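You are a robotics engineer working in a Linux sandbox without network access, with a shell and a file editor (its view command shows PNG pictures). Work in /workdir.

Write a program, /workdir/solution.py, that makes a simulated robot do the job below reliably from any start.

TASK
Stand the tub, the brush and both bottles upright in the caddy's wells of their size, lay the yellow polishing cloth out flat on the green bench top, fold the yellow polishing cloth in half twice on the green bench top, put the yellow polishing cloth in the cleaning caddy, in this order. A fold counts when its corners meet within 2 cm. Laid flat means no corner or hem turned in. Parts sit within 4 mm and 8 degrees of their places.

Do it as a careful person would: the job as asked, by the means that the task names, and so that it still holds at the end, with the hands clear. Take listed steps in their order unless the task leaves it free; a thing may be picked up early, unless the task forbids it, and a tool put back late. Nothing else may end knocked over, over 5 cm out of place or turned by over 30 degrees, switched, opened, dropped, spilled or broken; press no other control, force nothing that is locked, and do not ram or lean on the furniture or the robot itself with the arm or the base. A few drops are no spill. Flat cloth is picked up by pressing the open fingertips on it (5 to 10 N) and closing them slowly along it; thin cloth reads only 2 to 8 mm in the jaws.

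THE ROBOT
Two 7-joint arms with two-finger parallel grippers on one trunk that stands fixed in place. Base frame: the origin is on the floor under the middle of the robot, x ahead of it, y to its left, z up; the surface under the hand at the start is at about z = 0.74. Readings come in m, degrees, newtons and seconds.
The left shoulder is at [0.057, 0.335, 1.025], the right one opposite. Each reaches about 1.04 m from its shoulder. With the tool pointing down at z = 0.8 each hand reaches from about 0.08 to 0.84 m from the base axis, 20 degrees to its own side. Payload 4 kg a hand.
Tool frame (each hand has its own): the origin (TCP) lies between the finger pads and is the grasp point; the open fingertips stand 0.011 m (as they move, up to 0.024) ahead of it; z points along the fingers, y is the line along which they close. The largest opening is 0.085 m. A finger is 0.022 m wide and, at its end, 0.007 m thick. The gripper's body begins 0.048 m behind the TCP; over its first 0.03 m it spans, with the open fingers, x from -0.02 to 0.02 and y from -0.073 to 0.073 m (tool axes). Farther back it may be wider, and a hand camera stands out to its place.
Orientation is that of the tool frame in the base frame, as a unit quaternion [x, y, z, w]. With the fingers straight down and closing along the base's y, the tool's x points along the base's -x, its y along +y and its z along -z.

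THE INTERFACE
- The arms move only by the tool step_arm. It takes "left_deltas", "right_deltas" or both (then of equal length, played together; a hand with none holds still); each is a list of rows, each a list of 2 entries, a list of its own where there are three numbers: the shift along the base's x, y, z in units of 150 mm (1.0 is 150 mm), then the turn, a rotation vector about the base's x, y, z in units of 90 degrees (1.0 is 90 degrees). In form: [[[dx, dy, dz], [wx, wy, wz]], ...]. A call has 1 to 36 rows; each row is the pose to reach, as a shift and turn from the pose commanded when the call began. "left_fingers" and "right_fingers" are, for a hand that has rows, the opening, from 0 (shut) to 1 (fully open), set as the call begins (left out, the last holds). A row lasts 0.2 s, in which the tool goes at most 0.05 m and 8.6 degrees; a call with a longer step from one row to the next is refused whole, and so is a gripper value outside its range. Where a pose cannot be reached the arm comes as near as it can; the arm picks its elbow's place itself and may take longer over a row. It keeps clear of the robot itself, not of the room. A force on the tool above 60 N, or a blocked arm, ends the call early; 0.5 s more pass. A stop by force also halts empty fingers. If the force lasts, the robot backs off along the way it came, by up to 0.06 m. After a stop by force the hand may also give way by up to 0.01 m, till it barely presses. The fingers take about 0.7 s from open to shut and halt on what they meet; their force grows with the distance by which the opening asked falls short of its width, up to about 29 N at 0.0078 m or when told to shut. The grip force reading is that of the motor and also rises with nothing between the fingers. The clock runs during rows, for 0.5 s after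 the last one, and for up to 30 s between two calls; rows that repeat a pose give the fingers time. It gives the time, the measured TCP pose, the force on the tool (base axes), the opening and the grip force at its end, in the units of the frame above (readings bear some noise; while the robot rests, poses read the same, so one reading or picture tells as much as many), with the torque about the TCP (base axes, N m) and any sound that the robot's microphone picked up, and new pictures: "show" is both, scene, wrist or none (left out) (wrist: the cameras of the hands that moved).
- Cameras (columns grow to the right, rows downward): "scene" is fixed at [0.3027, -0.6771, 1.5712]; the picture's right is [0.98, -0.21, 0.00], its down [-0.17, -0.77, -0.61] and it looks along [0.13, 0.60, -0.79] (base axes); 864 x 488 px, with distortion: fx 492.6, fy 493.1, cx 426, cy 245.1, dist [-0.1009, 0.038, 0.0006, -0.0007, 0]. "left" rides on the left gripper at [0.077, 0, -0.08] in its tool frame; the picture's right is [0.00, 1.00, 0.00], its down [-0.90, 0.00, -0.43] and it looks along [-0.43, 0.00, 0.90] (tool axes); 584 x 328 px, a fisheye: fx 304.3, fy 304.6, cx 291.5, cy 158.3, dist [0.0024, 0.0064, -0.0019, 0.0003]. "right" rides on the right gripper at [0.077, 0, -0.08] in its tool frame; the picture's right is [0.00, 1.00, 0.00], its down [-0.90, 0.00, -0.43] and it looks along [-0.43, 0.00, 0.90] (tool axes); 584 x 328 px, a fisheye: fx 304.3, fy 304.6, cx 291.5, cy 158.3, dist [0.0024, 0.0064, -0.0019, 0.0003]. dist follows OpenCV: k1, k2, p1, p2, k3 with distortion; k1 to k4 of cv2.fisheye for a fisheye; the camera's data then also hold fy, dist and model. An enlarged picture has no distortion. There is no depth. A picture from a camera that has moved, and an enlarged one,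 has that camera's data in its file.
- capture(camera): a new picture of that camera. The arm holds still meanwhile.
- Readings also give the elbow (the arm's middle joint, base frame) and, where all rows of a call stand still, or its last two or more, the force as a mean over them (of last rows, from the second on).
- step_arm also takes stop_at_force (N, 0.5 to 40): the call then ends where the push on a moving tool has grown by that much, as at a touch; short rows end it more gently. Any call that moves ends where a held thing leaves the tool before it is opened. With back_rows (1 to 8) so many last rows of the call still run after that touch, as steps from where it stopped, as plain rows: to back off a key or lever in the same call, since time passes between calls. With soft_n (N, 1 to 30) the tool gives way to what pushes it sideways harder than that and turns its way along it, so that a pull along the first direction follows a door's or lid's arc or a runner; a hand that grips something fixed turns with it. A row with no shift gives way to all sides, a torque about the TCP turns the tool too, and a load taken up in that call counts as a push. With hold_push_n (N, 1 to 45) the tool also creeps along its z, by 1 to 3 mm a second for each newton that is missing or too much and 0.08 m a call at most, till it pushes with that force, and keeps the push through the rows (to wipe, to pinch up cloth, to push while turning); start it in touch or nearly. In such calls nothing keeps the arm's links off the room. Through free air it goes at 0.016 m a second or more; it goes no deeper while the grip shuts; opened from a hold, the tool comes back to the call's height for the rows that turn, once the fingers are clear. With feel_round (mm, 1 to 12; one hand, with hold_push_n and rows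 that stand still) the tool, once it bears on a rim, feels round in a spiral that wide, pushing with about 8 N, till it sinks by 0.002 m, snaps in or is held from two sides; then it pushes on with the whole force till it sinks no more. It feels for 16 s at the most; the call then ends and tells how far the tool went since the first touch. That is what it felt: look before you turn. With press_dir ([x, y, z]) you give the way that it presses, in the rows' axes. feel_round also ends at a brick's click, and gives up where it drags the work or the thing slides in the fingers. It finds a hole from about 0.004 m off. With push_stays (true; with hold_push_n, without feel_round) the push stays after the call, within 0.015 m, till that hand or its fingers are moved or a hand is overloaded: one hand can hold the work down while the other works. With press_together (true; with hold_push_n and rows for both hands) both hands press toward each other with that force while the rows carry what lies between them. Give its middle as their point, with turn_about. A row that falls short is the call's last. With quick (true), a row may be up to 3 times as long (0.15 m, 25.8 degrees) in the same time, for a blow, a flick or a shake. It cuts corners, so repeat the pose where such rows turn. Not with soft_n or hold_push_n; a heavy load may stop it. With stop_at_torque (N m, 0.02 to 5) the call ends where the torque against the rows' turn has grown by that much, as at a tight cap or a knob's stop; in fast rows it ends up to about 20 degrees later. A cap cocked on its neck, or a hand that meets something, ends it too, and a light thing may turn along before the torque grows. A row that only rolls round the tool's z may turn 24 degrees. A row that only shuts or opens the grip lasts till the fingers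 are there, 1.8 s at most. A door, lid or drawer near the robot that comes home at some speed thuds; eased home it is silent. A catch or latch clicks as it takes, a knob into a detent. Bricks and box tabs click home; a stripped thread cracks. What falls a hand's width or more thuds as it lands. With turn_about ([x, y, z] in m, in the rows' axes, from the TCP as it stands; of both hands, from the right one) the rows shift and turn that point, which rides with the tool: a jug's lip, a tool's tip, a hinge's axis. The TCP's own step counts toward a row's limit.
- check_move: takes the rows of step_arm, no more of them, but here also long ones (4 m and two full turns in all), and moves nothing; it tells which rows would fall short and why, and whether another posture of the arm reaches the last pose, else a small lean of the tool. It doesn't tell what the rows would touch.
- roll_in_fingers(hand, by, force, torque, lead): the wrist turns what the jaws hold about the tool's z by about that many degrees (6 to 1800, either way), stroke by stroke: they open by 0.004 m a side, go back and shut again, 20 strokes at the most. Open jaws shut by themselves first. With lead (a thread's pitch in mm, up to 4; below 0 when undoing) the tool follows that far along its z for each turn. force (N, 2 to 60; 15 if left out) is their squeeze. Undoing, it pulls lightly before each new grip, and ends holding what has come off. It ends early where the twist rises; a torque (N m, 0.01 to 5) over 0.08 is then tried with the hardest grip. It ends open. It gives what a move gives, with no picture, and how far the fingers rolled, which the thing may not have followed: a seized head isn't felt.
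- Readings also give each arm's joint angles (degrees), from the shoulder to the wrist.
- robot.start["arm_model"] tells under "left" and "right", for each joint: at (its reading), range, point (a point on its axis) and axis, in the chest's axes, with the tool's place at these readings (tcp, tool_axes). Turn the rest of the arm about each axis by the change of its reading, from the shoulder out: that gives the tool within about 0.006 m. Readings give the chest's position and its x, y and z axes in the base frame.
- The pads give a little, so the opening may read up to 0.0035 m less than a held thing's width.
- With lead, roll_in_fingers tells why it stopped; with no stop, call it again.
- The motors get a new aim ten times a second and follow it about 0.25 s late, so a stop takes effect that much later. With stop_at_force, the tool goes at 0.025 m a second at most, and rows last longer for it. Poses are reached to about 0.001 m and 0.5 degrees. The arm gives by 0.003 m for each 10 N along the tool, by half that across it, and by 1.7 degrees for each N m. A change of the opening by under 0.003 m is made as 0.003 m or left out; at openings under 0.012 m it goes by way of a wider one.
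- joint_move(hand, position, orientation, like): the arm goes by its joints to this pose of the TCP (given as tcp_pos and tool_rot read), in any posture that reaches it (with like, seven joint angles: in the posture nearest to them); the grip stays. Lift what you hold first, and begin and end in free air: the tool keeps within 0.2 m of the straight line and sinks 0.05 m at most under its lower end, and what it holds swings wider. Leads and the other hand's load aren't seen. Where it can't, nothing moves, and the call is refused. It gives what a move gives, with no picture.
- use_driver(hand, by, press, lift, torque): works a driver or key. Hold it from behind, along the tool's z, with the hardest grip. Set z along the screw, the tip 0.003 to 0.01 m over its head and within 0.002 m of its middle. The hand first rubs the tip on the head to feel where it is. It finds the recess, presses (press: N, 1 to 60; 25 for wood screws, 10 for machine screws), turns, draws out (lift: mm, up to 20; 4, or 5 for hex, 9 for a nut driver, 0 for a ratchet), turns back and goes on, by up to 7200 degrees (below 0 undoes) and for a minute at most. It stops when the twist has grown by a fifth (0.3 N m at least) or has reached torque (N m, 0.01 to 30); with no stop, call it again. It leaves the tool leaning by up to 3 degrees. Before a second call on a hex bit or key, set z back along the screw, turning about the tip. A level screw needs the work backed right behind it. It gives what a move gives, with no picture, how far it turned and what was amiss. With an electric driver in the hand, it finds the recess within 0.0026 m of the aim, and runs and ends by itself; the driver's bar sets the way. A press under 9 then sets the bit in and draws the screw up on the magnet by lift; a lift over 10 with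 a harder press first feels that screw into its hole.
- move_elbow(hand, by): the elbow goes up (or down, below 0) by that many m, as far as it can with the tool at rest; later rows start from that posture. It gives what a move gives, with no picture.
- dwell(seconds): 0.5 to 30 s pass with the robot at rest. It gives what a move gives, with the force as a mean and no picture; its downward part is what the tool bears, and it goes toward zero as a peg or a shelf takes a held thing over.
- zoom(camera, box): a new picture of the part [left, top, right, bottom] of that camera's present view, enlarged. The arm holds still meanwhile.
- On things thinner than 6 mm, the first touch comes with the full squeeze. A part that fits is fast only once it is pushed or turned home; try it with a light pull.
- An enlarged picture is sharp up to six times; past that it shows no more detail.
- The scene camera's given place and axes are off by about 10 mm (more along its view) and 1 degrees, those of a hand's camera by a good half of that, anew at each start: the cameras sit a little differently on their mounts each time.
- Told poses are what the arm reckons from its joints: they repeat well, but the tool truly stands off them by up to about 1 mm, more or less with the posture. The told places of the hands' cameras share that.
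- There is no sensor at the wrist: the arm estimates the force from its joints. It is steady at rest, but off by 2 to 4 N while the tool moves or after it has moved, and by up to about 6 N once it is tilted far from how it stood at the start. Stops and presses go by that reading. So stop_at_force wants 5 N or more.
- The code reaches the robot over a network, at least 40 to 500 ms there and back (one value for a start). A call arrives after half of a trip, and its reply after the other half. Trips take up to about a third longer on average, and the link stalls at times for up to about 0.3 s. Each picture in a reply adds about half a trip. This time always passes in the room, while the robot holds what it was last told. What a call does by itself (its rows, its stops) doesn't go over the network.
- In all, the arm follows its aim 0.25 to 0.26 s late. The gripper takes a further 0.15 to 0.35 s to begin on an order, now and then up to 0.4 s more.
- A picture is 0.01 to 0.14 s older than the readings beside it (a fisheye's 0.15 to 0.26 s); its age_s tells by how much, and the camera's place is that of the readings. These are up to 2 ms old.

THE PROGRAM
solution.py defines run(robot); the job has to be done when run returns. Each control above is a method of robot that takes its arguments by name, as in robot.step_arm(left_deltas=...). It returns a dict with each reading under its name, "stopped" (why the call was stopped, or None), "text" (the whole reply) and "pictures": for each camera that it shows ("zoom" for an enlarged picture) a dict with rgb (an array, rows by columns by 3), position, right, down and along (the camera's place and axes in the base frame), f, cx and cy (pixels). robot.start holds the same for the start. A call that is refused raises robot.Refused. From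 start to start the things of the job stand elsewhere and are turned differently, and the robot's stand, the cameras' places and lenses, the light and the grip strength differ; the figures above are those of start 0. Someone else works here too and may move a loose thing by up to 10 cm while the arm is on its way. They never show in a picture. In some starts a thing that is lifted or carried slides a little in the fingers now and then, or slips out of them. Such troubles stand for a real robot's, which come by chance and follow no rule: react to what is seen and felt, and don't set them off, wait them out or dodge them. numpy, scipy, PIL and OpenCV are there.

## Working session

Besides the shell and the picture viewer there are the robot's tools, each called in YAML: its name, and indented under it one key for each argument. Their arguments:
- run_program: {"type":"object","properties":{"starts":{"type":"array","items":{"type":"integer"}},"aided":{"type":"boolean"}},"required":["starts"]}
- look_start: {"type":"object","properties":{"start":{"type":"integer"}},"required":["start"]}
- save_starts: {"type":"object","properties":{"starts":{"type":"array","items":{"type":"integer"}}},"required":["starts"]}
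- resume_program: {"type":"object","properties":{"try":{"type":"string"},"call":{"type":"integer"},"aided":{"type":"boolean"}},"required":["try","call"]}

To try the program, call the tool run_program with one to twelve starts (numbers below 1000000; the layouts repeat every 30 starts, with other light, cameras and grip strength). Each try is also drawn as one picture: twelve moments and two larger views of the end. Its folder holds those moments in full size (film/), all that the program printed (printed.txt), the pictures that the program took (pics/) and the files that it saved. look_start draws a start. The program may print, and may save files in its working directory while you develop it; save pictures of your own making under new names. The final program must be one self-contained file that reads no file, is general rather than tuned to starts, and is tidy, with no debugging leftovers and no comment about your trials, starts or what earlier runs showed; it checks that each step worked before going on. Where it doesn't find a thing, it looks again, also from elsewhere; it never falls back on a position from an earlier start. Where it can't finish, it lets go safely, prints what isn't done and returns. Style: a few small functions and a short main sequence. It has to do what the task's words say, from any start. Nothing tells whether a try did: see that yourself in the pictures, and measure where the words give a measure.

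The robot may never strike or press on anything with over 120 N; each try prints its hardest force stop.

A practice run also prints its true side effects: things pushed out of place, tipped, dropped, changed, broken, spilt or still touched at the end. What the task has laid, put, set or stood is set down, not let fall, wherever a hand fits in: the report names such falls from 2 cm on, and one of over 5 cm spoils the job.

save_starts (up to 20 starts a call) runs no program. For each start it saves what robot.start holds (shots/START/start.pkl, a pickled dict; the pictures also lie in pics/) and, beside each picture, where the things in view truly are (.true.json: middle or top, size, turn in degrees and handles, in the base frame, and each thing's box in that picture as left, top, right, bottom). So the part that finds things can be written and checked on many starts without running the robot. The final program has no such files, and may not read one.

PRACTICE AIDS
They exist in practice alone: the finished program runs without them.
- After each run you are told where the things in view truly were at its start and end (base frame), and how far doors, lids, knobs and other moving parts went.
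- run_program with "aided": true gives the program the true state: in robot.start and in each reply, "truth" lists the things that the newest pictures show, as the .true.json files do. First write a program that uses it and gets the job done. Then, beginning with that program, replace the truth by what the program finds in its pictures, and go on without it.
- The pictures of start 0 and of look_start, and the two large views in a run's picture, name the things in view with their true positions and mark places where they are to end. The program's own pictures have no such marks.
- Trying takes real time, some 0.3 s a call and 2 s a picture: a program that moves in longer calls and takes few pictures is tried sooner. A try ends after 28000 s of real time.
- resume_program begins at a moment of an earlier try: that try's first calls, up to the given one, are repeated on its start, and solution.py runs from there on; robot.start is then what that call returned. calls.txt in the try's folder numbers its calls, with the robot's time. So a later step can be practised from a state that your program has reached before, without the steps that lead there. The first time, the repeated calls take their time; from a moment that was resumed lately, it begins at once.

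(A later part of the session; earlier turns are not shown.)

```bash
cd /workdir; cat src/f_cloth.py src/z_main.py; cat src/c_rig.py
```

```text
# ---------------------------------------------------------------- handling cloth

def free_spot(picture, near):
    """Middle of the free stretch of bench, right of the caddy, that the cloth is worked on."""
    points = grid(np.array([0.5, -0.1]), 0.6, 0.005)
    other = picture.clear * (1 - picture.mask("bench")) * (1 - cv2.dilate(np.uint8(cloth_mask(picture)), np.ones((13, 13))))
    other = cv2.morphologyEx(picture.sample(np.float32(other), points, BENCH), cv2.MORPH_OPEN, np.ones((3, 3)))
    free = (cv2.dilate(other, np.ones((81, 83))) < 0.5) & (points[..., 0] > 0.488) & (points[..., 1] < -0.06)
    return points[peak(points @ [-3, 1] - 9 * ~free)] if free.any() else near


def survey(rig, closest, z):
    """With the hands clear, the outline of the whole cloth from right above it. Also finds the free spot anew."""
    around, distance = rig.spot, 0.58
    rig.rise()
    for look in range(4):
        hand = HANDS[int(around[1] < 0.05)]
        rig.park(OTHER[hand])
        rig.swing(hand, viewpoint(hand, around, distance))
        outline, whole = search(rig, hand, around, lambda picture: trace_cloth(picture, z), "cloth", distance)
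        if look == 0:
            rig.spot = free_spot(rig.picture, rig.spot)
        centre = (outline.min(axis=0) + outline.max(axis=0)) / 2
        if whole and norm(centre - around) < 0.08 and distance <= closest:
            break
        around, distance = centre, closest if whole else 0.6
        closest = max(closest, distance) if look else closest
    return outline


def pinch(rig, grips, gap, push, thickness=0.0045, hold=0.0):
    """Press the open fingertips on the cloth, shut them along it and lift the pleats a little."""
    open_rise = 0.013 * (gap / OPEN) ** 2.6
    down = {hand: q + (thickness - open_rise + 0.011 * abs(np.sin(np.radians(q[4])))) * UP for hand, q in grips.items()}
    rig.move({hand: [q + 0.16 * UP, q + 0.02 * UP, q] for hand, q in down.items()}, gap=gap, step=0.045)
    if any(norm(rig.pose[hand][:2] - q[:2]) > 0.006 for hand, q in down.items()):
        raise Trouble("a hand did not reach the cloth")
    rig.shift(grips, hold_push_n=push, press_dir=[0, 0, -1], wait=3 + int(thickness / 0.01) * 3)
    rig.shift(grips, hold_push_n=push, press_dir=[0, 0, -1], gap=hold)
    rig.shift(grips, [0, 0, 0.012], gap=None if hold else 0)
    print("RESULT   pinched", [rig.gap(hand) for hand in grips])  # DEV
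    if min(rig.gap(hand) for hand in grips) < 0.0012:
        raise Trouble("a pinch took no cloth")


def grip(hand, xy, heading, period=None):
    """A pose on the bench with both fingertips level; with a period, at the equivalent heading that is easiest."""
    return reachable(hand, pose(xy, BENCH, nearest(heading, easy_heading(hand, xy), period) if period else heading), True)


def middle(rig):
    return (rig.pose["left"][:2] + rig.pose["right"][:2]) / 2


def carry(rig, way, line=None, slack=0.002, pitch=0, **options):
    """Take the point between the hands through (x, y, z, lean along x, lean along y).

    On the way to the second point the hands wheel round it, till the left lies toward the azimuth `line`.
    """
    arm = rig.pose["left"][:2] - middle(rig)
    turn = 0 if line is None else nearest(line - azimuth(arm), 0, 360)
    way = [np.r_[point, np.zeros(5 - len(point)), turn * (k > 0)] for k, point in enumerate(way)]
    way[1:2] = np.linspace(way[0], way[1], int(abs(turn) // 12) + 2)[1:]
    rig.move({hand: [leaned(pose(p[:2] + side * (norm(arm) - slack / 2) * unit(azimuth(arm) + p[5]), p[2],
                                 rig.pose[hand][3] + p[5], -side * pitch), p[3:5]) for p in way]
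              for hand, side in zip(HANDS, (1, -1))}, **options)


def drag(rig, end, toward, hang, travel, leans, height, **options):
    """Lay hanging cloth down by drawing it over the surface, while the fingers trail by the first and last lean."""
    profile = ((0, hang + 0.05), (0, hang + 0.012), (0.3, hang - 0.012), (0.5, 0.8 * hang),
               (0.8, hang / 4 + height / 2), (0.94, height + 0.008), (1, height))
    carry(rig, [(*(end - toward * travel * (1 - part)), BENCH + z, *(-toward * np.interp(part, [0.3, 0.9], leans)))
                for part, z in profile], slack=0, **options)


def slide(rig, by, z):
    """Move both hands, as upright as they can be, to this height and along the bench."""
    rig.move({hand: reachable(hand, pose(rig.pose[hand][:2] + by, z, rig.pose[hand][3]), True) for hand in HANDS}, step=0.01)


def trail(rig, hand):
    """Let the cloth hang from this hand alone, and lay it lengthwise across the free spot."""
    rig.shift([OTHER[hand]], gap=0.04)
    rig.park(OTHER[hand])
    start, end = rig.spot - [0.18, 0], rig.spot + [0.17, 0]
    heading = nearest(90, easy_heading(hand, end))
    rig.move({hand: [pose(rig.pose[hand][:2], 1.1, rig.pose[hand][3]), pose(start, 1.25, heading),
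                     pose(start, 1.19, heading), pose(end, BENCH + 0.02, heading)]})
    rig.shift([hand], gap=0.04)


def let_go(rig):
    """After a mishap, lay down any cloth that is still held, and open the hands."""
    for hand in HANDS[::-1]:
        if 0.0005 < rig.gap(hand) < 0.015 and rig.pose[hand][2] > BENCH + 0.045:
            with suppress(Trouble):
                trail(rig, hand)
    rig.shift(HANDS, gap=0.04)


# ---------------------------------------------------------------- spreading

def hand_points(q):
    return tcp(q) + rotation(q).apply([(0, 0.055, -0.07), (0, 0, -0.07), (0, -0.055, -0.07), (0.077, 0, -0.09)])


def feasible(rig, grips):
    """Whether the arms reach these grips, with the hands clear of each other and of the caddy."""
    points = [hand_points(q) for q in grips.values()]
    return (all(norm(a[:, None] - b).min() > 0.058 for a, b in combinations(points, 2))
            and np.vstack(points)[:, 1].max() < rig.spot[1] + 0.2
            and all(abs(q[4]) < 35 and abs(q[3] - easy_heading(hand, q[:2])) < 155 and in_reach(hand, q) for hand, q in grips.items()))


def corner_grips(hand, corner, toward):
    """Pinches whose pleats run along an edge of the corner, and their costs; best is the edge that points that way."""
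    for k, side in enumerate(np.array([45, -45]) * np.sign(across(corner.inward) @ toward)):
        hem, edge = azimuth(corner.inward) + side, azimuth(corner.inward) - side
        for flip in (0, 180):
            q = grip(hand, corner.place + 0.009 * unit(hem) + 0.013 * unit(edge), hem + flip + 180 * (hand == "right"), 360)
            yield 4e-4 * k + 1e-6 * flip + 5e-5 * abs(q[4]), q


def corner_pairs(outline):
    """Ways to lift the cloth by two corners: their cost, the grips and, if they end one hem, the way into the cloth."""
    mostly_open = cv2.contourArea(np.float32(outline)) > 0.55 * SIDE ** 2
    for pair in combinations(find_corners(outline), 2):
        a, b = sorted(pair, key=lambda corner: -corner.place @ unit(65))
        along, length = direction(a.place - b.place), norm(a.place - b.place)
        cost = a.flaw + b.flaw + 0.002 * (along[1] < 0.4) + 0.01 * (length > SIDE + 0.015)
        path = abs(nearest(a.index - b.index, 0, len(outline))) * 0.001
        if mostly_open and SIDE - 0.04 < length < path < min(1.08 * length, SIDE + 0.02):
            inward = across(along) * np.sign(across(along) @ (a.inward + b.inward))
            yield cost - 0.004 + 0.2 * max(SIDE - 0.012 - length, 0), {
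                "left": grip("left", a.place - 0.014 * along + 0.013 * inward, azimuth(along) - 180, 360),
                "right": grip("right", b.place + 0.014 * along + 0.013 * inward, azimuth(along), 360)}, inward
            continue
        for (left_cost, left), (right_cost, right) in product(corner_grips("left", a, -along), corner_grips("right", b, along)):
            yield cost + left_cost + right_cost, {"left": left, "right": right}, None


def stretch(rig):
    """Draw the hands apart till the cloth is taut, and bring them side by side. Returns by how much the span is short."""
    arm = rig.pose["left"][:2] - middle(rig)
    spare = np.r_[direction(arm) * max(0.4 * SIDE - norm(arm), 0), 0, 0, 0, 0]
    rig.move({"left": rig.pose["left"] + spare, "right": rig.pose["right"] - spare}, step=0.005, stop_at_force=6)
    half = norm(rig.pose["left"][:2] - middle(rig)) - 0.004
    print("RESULT   span %.3f" % (2 * half), [rig.gap(hand) for hand in HANDS])  # DEV
    if half < 0.1 or arm[1] < 0.4 * norm(arm):
        carry(rig, [(*middle(rig), 1.1), (*rig.spot, 1.1)], 90)
    else:
        rig.move({hand: pose(rig.spot + [0, side * half], 1.1, nearest(90, rig.pose[hand][3] + 90 - azimuth(arm)))
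                  for hand, side in zip(HANDS, (1, -1))})
    return SIDE - 0.03 - 2 * half


def lay_out(rig, centre, way, hang):
    """Lay the hanging cloth down round a place, drawing it away from the robot (way 1) or toward it (-1)."""
    toward = np.array([way, 0])
    end = centre + toward * (SIDE / 2 - 0.012)
    drag(rig, end, toward, hang, abs(end[0] - np.clip(end[0] - 0.4 * way, 0.22, 0.74)), (30 * (way < 0), 0), 0.022)
    slide(rig, -0.004 * toward, BENCH + 0.0055)
    rig.shift(HANDS, gap=0.04)
    slide(rig, 0.045 * toward, BENCH + 0.0055)


def fetch(rig, outline):
    """Take the cloth with one hand, well clear of the caddy's items, and trail it across the free spot."""
    locate_caddy(rig)
    inside = outline + 0.02 * (outline.mean(axis=0) - outline) / norm(outline.mean(axis=0) - outline)[:, None]
    room = np.min([norm(inside - rig.caddy.well(item)) for item in ITEMS], axis=0)
    xy = inside[np.argmax(np.minimum(room, 0.12) - 0.1 * norm(inside - rig.spot) + 0.01 * np.random.rand(len(inside)))]
    hand = HANDS[int(xy[1] < 0)]
    rig.park(OTHER[hand])
    pinch(rig, {hand: grip(hand, xy, rig.caddy.turn + 90, 180)}, 0.04, 7, RIM - BENCH + 0.006)
    trail(rig, hand)


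def spread(rig, outline):
    """Lift the cloth by the best two corners and lay it out again."""
    rig.spreads += 1
    options = [option for option in corner_pairs(outline) if feasible(rig, option[1])]
    if not options:
        return fetch(rig, outline)
    _, grips, inward = min(options, key=lambda option: option[0] + 0.0005 * max(rig.spreads - 2, 0) * np.random.rand())
    print("RESULT   grips", rig.spot, np.round(grips["left"], 3).tolist(), np.round(grips["right"], 3).tolist(), inward)  # DEV
    pinch(rig, grips, 0.04, 7)
    carry(rig, [(*middle(rig), 0.9), (*rig.spot, 1.1)], None if inward is None else 90)
    if inward is None:
        lay_out(rig, rig.spot - [0, min(stretch(rig) / 2, 0.045)], 1, 0.25)
    else:
        lay_out(rig, rig.spot, -np.sign(inward[0]), 0.28)


def smooth(rig, outline):
    """Stroke each corner outward with shut fingers, while the other hand holds the cloth down."""
    corners = fit_quad(outline).facing(90)
    for ends in (corners[::2], corners[1::2]):
        def at(hand, inside, z):
            tip, opposite = ends if hand == "left" else ends[::-1]
            q = grip(hand, tip + inside * direction(opposite - tip), azimuth(opposite - tip) + 90, 180)
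            return q + (z + 0.011 * abs(np.sin(np.radians(q[4])))) * UP

        rig.move({hand: [at(hand, 0.06, 0.17), at(hand, 0.06, 0.02)] for hand in HANDS}, gap=0)
        rig.move({"left": [at("left", 0.06, 0.0035), at("left", 0.008, 0.0035), at("left", 0.008, 0.0015), at("left", 0.008, 0.0015)],
                  "right": [at("right", 0.06, 0.0015), at("right", 0.06, 0.0015), at("right", 0.06, 0.0035), at("right", 0, 0.0035)]}, step=0.008)
        rig.rise(z=BENCH + 0.17)


# ---------------------------------------------------------------- folding and stowing

FIRST_SPINE, SECOND_SPINE = 70, 135     # the ways that the folds come to face


def drape(rig, end, facing, hang, travel, leans, height):
    """Lift the pinched line till the halves hang together, lay them down with the fold facing that way, and let go."""
    toward, top = unit(facing), BENCH + hang + 0.05
    line = nearest(facing + 90, 90)
    carry(rig, [(*middle(rig), top), (*(end - toward * travel), top, *(-toward * leans[0]))], line, step=0.025)
    print("RESULT   hanging", [rig.gap(hand) for hand in HANDS]); rig.look("right")  # DEV
    drag(rig, end, toward, hang, travel, leans, height, step=0.02)
    rig.shift(HANDS, gap=0.025)
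    rig.move({hand: np.r_[q[:3] - rotation(q).apply([0, 0, 0.07]), q[3:]] for hand, q in rig.pose.items()}, step=0.02)


def fold_once(rig, outline):
    left, right = fit_quad(outline).facing(90).reshape(2, 2, 2).mean(axis=1)
    along = direction(right - left)
    pinch(rig, {"left": grip("left", left + 0.0155 * along, azimuth(along)),
                "right": grip("right", right - 0.0155 * along, azimuth(along))}, 0.04, 7)
    drape(rig, rig.spot + [0.015, 0.095], FIRST_SPINE, 0.14, 0.26, (20, 0), 0.014)


def fold_again(rig, outline):
    spine, hems = fit_quad(outline).facing(FIRST_SPINE).reshape(2, 2, 2)
    along = across(direction(spine[0] - spine[1]))
    left = spine.mean(axis=0)
    right = left - along * (along @ (left - hems.mean(axis=0)))
    pinch(rig, {"left": grip("left", left - 0.0175 * along, azimuth(along)),
                "right": grip("right", right + 0.0165 * along, azimuth(along) - 180)}, 0.08, 8, 0.005)
    drape(rig, rig.spot, SECOND_SPINE, 0.12, 0.21, (40, 45), 0.02)


def stow(rig, outline):
    """Take the folded cloth along its last fold and lay it in the caddy's compartment."""
    locate_caddy(rig)
    right, left = fit_quad(outline).facing(SECOND_SPINE)[1::-1]
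    along = direction(left - right)
    inward = -0.035 * across(along)
    pinch(rig, {"left": grip("left", left - 0.0195 * along + inward, azimuth(along)),
                "right": grip("right", right + 0.0195 * along + inward, azimuth(along) - 180)}, OPEN, 10, 0.009)
    toward = -unit(rig.caddy.turn)
    end = rig.caddy.place(-0.02, 0.042)
    carry(rig, [(*middle(rig), 0.97), (*(end - 0.145 * toward), 0.97, *(-30 * toward))], rig.caddy.turn + 90, step=0.03)
    print("RESULT   hanging", [rig.gap(hand) for hand in HANDS]); rig.look("right")  # DEV
    drag(rig, end, toward, 0.088, 0.145, (30, 0), 0.014, pitch=8, step=0.015)
    rig.shift(HANDS, gap=0.03, wait=2)
    rig.shift(HANDS, [*(0.05 * toward), -0.003], step=0.01)


# ---------------------------------------------------------------- the cloth from heap to caddy

def lies_as(outline, short, long, flaw):
    """Whether the outline is a neat rectangle of that size: layers that do not meet make it larger or ragged."""
    quad = fit_quad(outline)
    return np.abs(np.sort(quad.sides) - [short, short, long, long] - 0.002).max() < 0.012 and quad.flaws.max() < flaw


def in_compartment(rig, outline):
    locate_caddy(rig)
    local = (outline - rig.caddy.place(0, 0.034)) @ np.transpose([unit(rig.caddy.turn), unit(rig.caddy.turn + 90)])
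    print("RESULT   in caddy", np.int32(local.min(axis=0) * 1000), np.int32(local.max(axis=0) * 1000))  # DEV
    return np.abs(local).max() < 0.115


def stow_cloth(rig):
    """Look at the cloth after each step; go on if the step worked, and else go back as far as need be."""
    steps = [(spread, None), (smooth, (SIDE, SIDE, 0.026)), (fold_once, (SIDE, SIDE, 0.009)),
             (fold_again, (SIDE / 2, SIDE, 0.01)), (stow, (SIDE / 2, SIDE / 2, 0.01))]
    last, repeats = 0, 0
    for _ in range(40):
        outline = survey(rig, 0.58 if last < 3 else 0.36, BENCH + (0.003, 0.003, 0.003, 0.006, 0.01)[last])
        quad = fit_quad(outline); print("RESULT after", steps[last][0].__name__, rig.robot.n, np.int32(quad.sides * 1000), np.int32(quad.flaws * 1000), rig.robot.cloth())  # DEV
        if last == 4 and lies_as(outline, SIDE / 2, SIDE / 2, 0.014) and in_compartment(rig, outline):
            return
        stage = max(k for k, (_, shape) in enumerate(steps[:last + 2])
                    if not shape or lies_as(outline, *shape) and (k != last or repeats < 1))
        last, repeats = stage, (repeats + 1) * (stage == last)
        try:
            steps[stage][0](rig, outline)
        except Trouble as trouble:
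            print("Trying again:", trouble)
            let_go(rig)
    raise Trouble("the cloth's steps kept failing")


# ---------------------------------------------------------------- the job

def run(robot):
    rig = Rig(robot)
    to_do = ["standing the items in their wells", "laying out, folding and stowing the cloth"]
    try:
        for hand in HANDS:
            rig.park(hand)
        for hand in HANDS[::-1]:
            calibrate(rig, hand)
        stow_items(rig)
        to_do.pop(0)
        stow_cloth(rig)
        print("The items stand in their wells and the folded cloth lies in the caddy.")
    except (Trouble, robot.Refused) as trouble:
        print(f"Not done: {'; '.join(to_do)} ({trouble}).")
    with suppress(Trouble, robot.Refused):
        let_go(rig)
        rig.rise()
# ---------------------------------------------------------------- arms
# A pose is [x, y, z, heading, pitch, roll] of the shut fingertips, in m and degrees. The heading is
# the azimuth of the camera's side; pitch leans the fingers toward it, roll to the left of it.

UP = np.array([0, 0, 1.0, 0, 0, 0])
DOWN = Rotation.from_euler("x", np.pi)
ELBOW_OUT = [-15, 35, -40, 90, 25, 70, 0]
PARK = {"left": np.array([0.45, 0.5, 1.02, 0, 0, 0]), "right": np.array([0.45, -0.5, 1.02, 0, 0, 0])}


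def pose(xy, z, heading=0.0, pitch=0.0, roll=0.0):
    return np.array([*xy, z, heading, pitch, roll], float)


def rotation(q):
    return Rotation.from_euler("ZXY", [q[3], q[5], -q[4]], degrees=True) * DOWN


def tcp(q):
    return q[:3] - rotation(q).apply([0, 0, TIP])


def leaned(q, lean):
    """The pose with its fingers leaned further by a horizontal vector, in degrees."""
    return q + [0, 0, 0, 0, np.dot(lean, unit(q[3])), np.dot(lean, unit(q[3] + 90))]


def in_reach(hand, q):
    wrist = q[:3] - rotation(q).apply([0, 0, 0.3335])
    return 0.27 <= norm(wrist - SHOULDER[hand]) <= 0.708


def easy_heading(hand, xy):
    """The heading at which the wrist's last joint is in the middle of its range."""
    return azimuth(xy - SHOULDER[hand][:2]) + (-25 if hand == "left" else 25)


LEANS = sorted(np.arange(-45, 45.1, 0.5), key=abs)


def reachable(hand, q, level=False):
    """The pose, leaned as little as the arm needs; with level, both fingertips stay equally high."""
    along = unit(q[3]) if level else direction(q[:2] - SHOULDER[hand][:2])
    return next((t for t in (leaned(q, a * along) for a in LEANS) if in_reach(hand, t)), q)


def viewpoint(hand, xy, distance, heading=0.0, pitch=17.5):
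    """A pose from which the hand's camera sees a place on the bench, clear of the fingers."""
    for lean in LEANS:
        q = leaned(pose((0, 0), 0, heading, pitch), lean * direction(xy - SHOULDER[hand][:2]))
        q[:3] = np.r_[xy, BENCH] - rotation(q).apply(distance * np.array([-0.3, 0, 0.954]) + [0.077, 0, -0.08 - TIP])
        if in_reach(hand, q):
            break
    return q


class Rig:
    """The robot, moved through poses, and what it knows of the bench."""

    def __init__(self, robot):
        self.robot = robot
        self.pose = {hand: np.zeros(6) for hand in HANDS}
        self.mount = {hand: np.zeros(6) for hand in HANDS}
        self.picture = self.caddy = None
        self.spot = np.array([0.49, -0.2])  # middle of the free place for the cloth
        self.spreads = 0
        self.note(robot.start)

    def note(self, reply):
        self.reply = reply
        for hand in HANDS:
            turn = Rotation.from_quat(reply[hand + "_tool_rot"])
            heading, roll, pitch = (turn * DOWN).as_euler("ZXY", degrees=True)
            tip = reply[hand + "_tcp_pos"] + turn.apply([0, 0, TIP])
            self.pose[hand] = np.array([*tip, nearest(heading, self.pose[hand][3], 360), -pitch, roll])

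    def gap(self, hand):
        return self.reply[hand + "_finger_gap"]

    def pace(self, ways, step):
        """Evenly paced poses along each hand's way, as many for each hand."""
        ways = {hand: np.vstack([self.pose[hand], way]) for hand, way in ways.items()}
        legs = np.diff(list(ways.values()), axis=1)
        counts = np.ceil(np.maximum(norm(legs[..., :3]) / step, norm(legs[..., 3:]) / 5.5).max(axis=0) + 1e-6)
        return {hand: [q for a, b, n in zip(way, way[1:], counts) for q in np.linspace(a, b, int(n) + 1)[1:]] for hand, way in ways.items()}

    def move(self, ways, gap=None, step=0.04, wait=0, **options):
        """Take hands through their poses together. Tells whether a move with stop_at_force met something."""
        ways = {hand: [q if np.array_equal(q, self.pose[hand]) else reachable(hand, q) for q in way] for hand, way in self.pace(ways, step).items()}
        rows = {hand: way + way[-1:] * wait for hand, way in self.pace(ways, 0.046).items()}
        for first in range(0, len(next(iter(rows.values()))), 36):
            for hand, way in rows.items():
                start, part = self.pose[hand], way[first:first + 36]
                turns = [(rotation(q) * rotation(start).inv()).as_rotvec() / (np.pi / 2) for q in part]
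                options[hand + "_deltas"] = [[list((tcp(q) - tcp(start)) / 0.15), list(w)] for q, w in zip(part, turns)]
                if gap is not None:
                    options[hand + "_fingers"] = min(gap / OPEN, 1.0)
                self.pose[hand] = part[-1]
            self.note(self.robot.step_arm(**options))
            if self.reply["stopped"] and "stop_at_force" in options:
                return True
            if self.reply["stopped"] or "out of reach" in self.reply["text"]:
                raise Trouble(self.reply["stopped"] or "a pose was out of reach")
        return False

    def shift(self, hands, by=(0, 0, 0), **options):
        return self.move({hand: self.pose[hand] + [*by, 0, 0, 0] for hand in hands}, **options)

    def rise(self, hands=HANDS, z=0.93):
        low = [hand for hand in hands if self.pose[hand][2] < z - 0.005]
        if low:
            self.move({hand: self.pose[hand] + (z - self.pose[hand][2]) * UP for hand in low})

    def swing(self, hand, q):
        """Go to a pose in free air by the joints, which unwinds the arm's posture."""
        self.rise([hand])
        try:
            reply = self.robot.joint_move(hand=hand, position=list(tcp(q)), orientation=list(rotation(q).as_quat()), like=ELBOW_OUT)
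        except self.robot.Refused:
            return self.move({hand: q})
        self.pose[hand] = q
        self.note(reply)

    def park(self, hand):
        if norm(self.pose[hand][:3] - PARK[hand][:3]) > 0.02:
            self.swing(hand, PARK[hand])

    def look(self, hand, q=None, wait=1, **options):
        """The picture of the hand's camera, from that pose if one is given."""
        if q is not None:
            with suppress(Trouble):
                self.move({hand: q}, wait=wait, **options)
        self.picture = Picture(self.robot.capture(camera=hand)["pictures"][hand], self.mount[hand], self.gap(hand))
        return self.picture
```

```bash
cd /workdir; cat src/a_head.py | head -60; ls dev runs | head -150
```

```text
"""Stow four items in the caddy's wells, then spread, fold and stow the polishing cloth."""
from contextlib import suppress
from functools import cached_property
from itertools import combinations, product
from typing import NamedTuple

import cv2
import numpy as np
from scipy.ndimage import gaussian_filter1d, minimum_filter1d
from scipy.optimize import least_squares
from scipy.spatial.transform import Rotation


class Item(NamedTuple):
    name: str
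    radius: float
    height: float
    body: float         # height of the coloured part
    well: float         # place of its well along the caddy's row


TUB = Item("tub", 0.0216, 0.072, 0.072, 0.0755)
SPRAY = Item("spray bottle", 0.0162, 0.096, 0.072, 0.0115)
BRUSH = Item("brush", 0.0121, 0.073, 0.042, -0.0425)
DROPPER = Item("dropper bottle", 0.0097, 0.070, 0.046, -0.0885)
ITEMS = (TUB, DROPPER, BRUSH, SPRAY)  # the tallest goes last, so that it is in no one's way

BENCH = 0.74                    # height of the bench top
FLOOR = BENCH + 0.004           # floor of the tray, the wells and the compartment
RIM = BENCH + 0.028             # top of the caddy
CADDY = np.array([0.216, 0.292])  # along and across the row of wells
PLAY = 0.0011                   # by which a well's radius exceeds its item's
SIDE = 0.31                     # of the square cloth
COLOURS = {"bench": (143, 165, 125), "grey": (105, 98, 90), "wood": (150, 115, 85), "cloth": (215, 165, 55),
           TUB.name: (78, 115, 80), SPRAY.name: (70, 92, 115), BRUSH.name: (142, 66, 54), DROPPER.name: (180, 106, 46)}

HANDS = ("left", "right")
OTHER = {"left": "right", "right": "left"}
SHOULDER = {"left": np.array([0.057, 0.335, 1.025]), "right": np.array([0.057, -0.335, 1.025])}
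OPEN = 0.085                    # largest opening of the jaws
TIP = 0.024                     # from the TCP to the shut fingertips


class Trouble(Exception):
    """A step did not work."""


# ---------------------------------------------------------------- plane geometry

def unit(degrees):
    return np.array([np.cos(np.radians(degrees)), np.sin(np.radians(degrees))])


def azimuth(v):
    return np.degrees(np.arctan2(v[1], v[0]))


def norm(v):
    return np.linalg.norm(v, axis=-1)

dev:
base.py
base2.py
base3.py
build.sh
colstat.py
common.py
corners.py
crop.py
dbg.py
e1.py
e10.py
e11.py
e12.py
e13.py
e14.py
e15.py
e16.py
e17.py
e18.py
e19.py
e2.py
e20.py
e21.py
e3.py
e4.py
e5.py
e6.py
e7.py
e8.py
e9.py
grips.py
known.py
labels.py
lib.py
lib13.py
mock.py
mounts014.pkl
res.sh
sheet.py
src_027
src_028
src_029
t2.py
t3.py
t_cal.py
t_cloth.py
t_cn.py
t_exp.py
t_f2.py
t_f3.py
t_g.py
t_item.py
t_mock.py
t_off.py
t_pairs.py
t_ph.py
t_q7.py
t_rad.py
top.py

runs:
003_start0
004_start0
005_start3
005_start5
005_start6
006_start3
006_start5
006_start6
006_start7
006_start8
006_start9
007_start3
008_start3
008_start5
008_start6
008_start7
008_start8
008_start9
009_start3
009_start5
009_start6
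009_start7
009_start8
009_start9
010_start8
011_start11
011_start13
011_start15
011_start23
011_start24
011_start3
011_start4
011_start5
011_start6
011_start7
011_start8
011_start9
012_start3
013_start11
013_start13
013_start15
013_start23
013_start24
013_start3
013_start4
013_start5
013_start6
013_start7
013_start8
013_start9
014_start11
014_start13
014_start15
014_start23
014_start24
014_start3
014_start4
014_start5
014_start6
014_start7
014_start8
014_start9
015_start11
015_start13
015_start15
015_start23
015_start24
015_start3
015_start4
015_start5
015_start6
015_start7
015_start8
015_start9
016_start11
016_start13
016_start15
016_start23
016_start24
016_start3
016_start4
016_start5
016_start6
016_start7
016_start8
016_start9
017_start4
018_start5
```

```bash
cd /workdir; ls runs/034_start11/pics runs/034_start5/pics runs/034_start11/film; grep -n PHASE runs/034_start11/log.txt | cut -c1-250
```

```text
runs/034_start11/film:
00_0s.png
01_15s.png
02_41s.png
03_54s.png
04_70s.png
05_87s.png
06_104s.png
07_125s.png
08_140s.png
09_159s.png
10_181s.png
11_195s.png

runs/034_start11/pics:
000_left.json
000_left.png
000_right.json
000_right.png
000_scene.json
000_scene.png
007_right.json
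007_right.png
030_right.json
030_right.png
049_right.json
049_right.png
058_right.json
058_right.png
068_right.json
068_right.png
072_right.json
072_right.png
075_right.json
075_right.png
081_scene.json
081_scene.png
083_scene.json
083_scene.png
084_left.json
084_left.png
086_scene.json
086_scene.png
094_right.json
094_right.png
098_right.json
098_right.png

runs/034_start5/pics:
000_left.json
000_left.png
000_right.json
000_right.png
000_scene.json
000_scene.png
007_right.json
007_right.png
031_right.json
031_right.png
050_right.json
050_right.png
059_right.json
059_right.png
069_right.json
069_right.png
072_right.json
072_right.png
076_right.json
076_right.png
082_scene.json
082_scene.png
084_scene.json
084_scene.png
086_scene.json
086_scene.png
087_right.json
087_right.png
089_scene.json
089_scene.png
091_scene.json
091_scene.png
098_right.json
098_right.png
102_right.json
102_right.png
69:PHASE f2 before 7 [[0.607, -0.222, 0.741], [0.309, -0.113, 0.741], [0.309, -0.11, 0.741], [0.607, -0.217, 0.741]] [0.0256, 0.0848] [0.1, 0.0] [[0.4505, 0.4999, 1.0197], [0.4261, -0.0913, 1.2174]]
76:PHASE f2 pinched 8 [[0.569, -0.206, 0.741], [0.348, -0.119, 0.742], [0.343, -0.116, 0.741], [0.571, -0.201, 0.741]] [0.0043, 0.0084] [14.0, 23.0] [[0.4937, -0.0464, 0.7512], [0.4625, -0.1392, 0.7515]]
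79:PHASE f2 hang 9 [[0.63, -0.34, 0.783], [0.615, -0.32, 0.789], [0.633, -0.332, 0.777], [0.634, -0.337, 0.779]] [0.004, 0.0048] [22.7, 14.2] [[0.6927, -0.2398, 0.9103], [0.6242, -0.308, 0.9102]]
83:PHASE f2 laid 11 [[0.53, -0.267, 0.741], [0.516, -0.242, 0.741], [0.54, -0.256, 0.741], [0.535, -0.263, 0.742]] [0.004, 0.0048] [22.6, 14.4] [[0.5435, -0.0908, 0.766], [0.4756, -0.1591, 0.7658]]
95:PHASE f2 done 13 [[0.532, -0.267, 0.742], [0.517, -0.242, 0.741], [0.541, -0.257, 0.741], [0.536, -0.264, 0.743]] [0.0248, 0.0852] [0.1, 0.1] [[0.4498, 0.5001, 1.0202], [0.4936, -0.1573, 0.9782]]
```

```bash
cd /workdir; cat dev/crop.py; python3 dev/crop.py pics/v.png 4 380 runs/034_start11/pics/081_scene.png runs/034_start11/pics/083_scene.png runs/034_start11/pics/086_scene.png runs/034_start11/pics/098_right.png runs/034_start5/pics/089_scene.png runs/034_start5/pics/091_scene.png runs/034_start5/pics/102_right.png runs/034_start15/pics/1*_right.png; ls runs/034_start15/pics | tail -8
```

```text
import sys,cv2,numpy as np,pickle,os
# usage: crop.py out cols size files...  (crops round the yellow blob)
out,cols,w=sys.argv[1],int(sys.argv[2]),int(sys.argv[3]); ims=[]
for f in sys.argv[4:]:
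    if not os.path.exists(f): continue
    d=pickle.load(open(f,'rb')); im=d.get('pic',d)['rgb'][:,:,::-1].copy()
    hsv=cv2.cvtColor(im,cv2.COLOR_BGR2HSV); m=((hsv[...,0]>14)&(hsv[...,0]<33)&(hsv[...,1]>150)&(hsv[...,2]>70)).astype(np.uint8)
    n,l,st,_=cv2.connectedComponentsWithStats(m)
    if n>1:
        x,y,a,b,_=st[1+np.argmax(st[1:,4])]; s=int(max(a,b)*1.2)+8
        im=cv2.getRectSubPix(im,(s,s),(x+a/2,y+b/2))
    im=cv2.resize(im,(w,w),interpolation=cv2.INTER_AREA if im.shape[0]>w else cv2.INTER_CUBIC)
    cv2.putText(im,f.split('start')[-1][:-4],(4,14),0,.5,(0,0,255),1); ims.append(im)
while len(ims)%cols: ims.append(ims[0]*0)
cv2.imwrite(out,np.vstack([np.hstack(ims[i:i+cols]) for i in range(0,len(ims),cols)]))
094_scene.json
094_scene.png
096_scene.json
096_scene.png
103_right.json
103_right.png
107_right.json
107_right.pngTraceback (most recent call last):
  File "/workdir/dev/crop.py", line 6, in <module>
    d=pickle.load(open(f,'rb')); im=d.get('pic',d)['rgb'][:,:,::-1].copy()
_pickle.UnpicklingError: A load persistent id instruction was encountered, but no persistent_load function was specified.
```

View /workdir/pics/v.png

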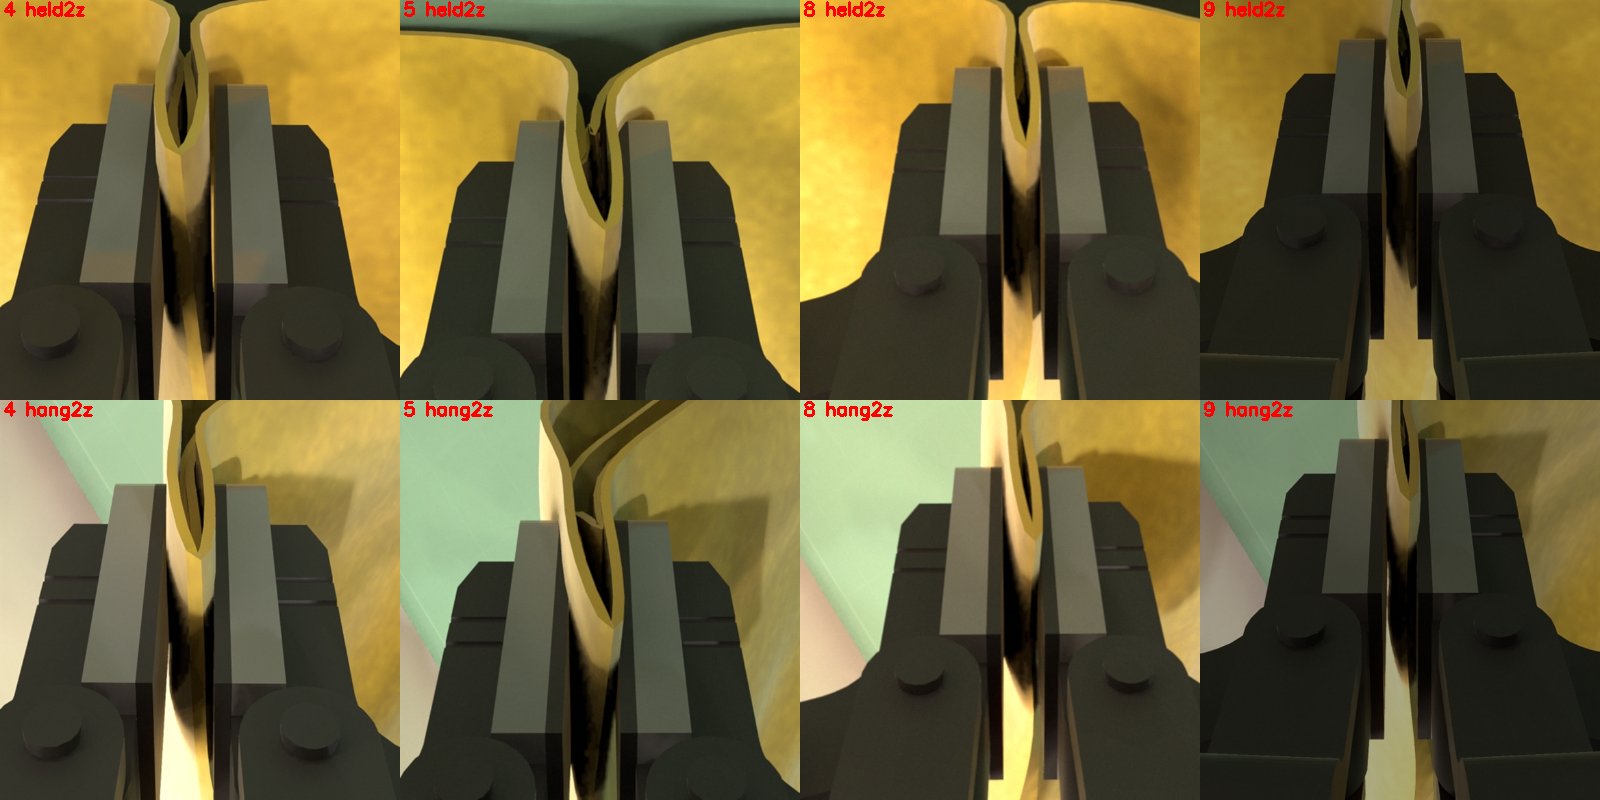

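```bash
cd /workdir; sed -i "s|d=pickle.load(open(f,'rb')); im=d.get('pic',d)\['rgb'\]\[:,:,::-1\].copy()|if f.endswith('png'): im=cv2.imread(f)\n    else: d=pickle.load(open(f,'rb')); im=d.get('pic',d)['rgb'][:,:,::-1].copy()|" dev/crop.py; python3 dev/crop.py pics/v.png 4 380 runs/034_start11/pics/081_scene.png runs/034_start11/pics/083_scene.png runs/034_start11/pics/086_scene.png runs/034_start11/pics/098_right.png runs/034_start5/pics/089_scene.png runs/034_start5/pics/102_right.png runs/034_start15/pics/107_right.png runs/034_start12/pics/10[5-9]_right.png; ls runs/034_start12/pics | tail -4
```

```text
103_right.json
103_right.png
107_right.json
107_right.png
```

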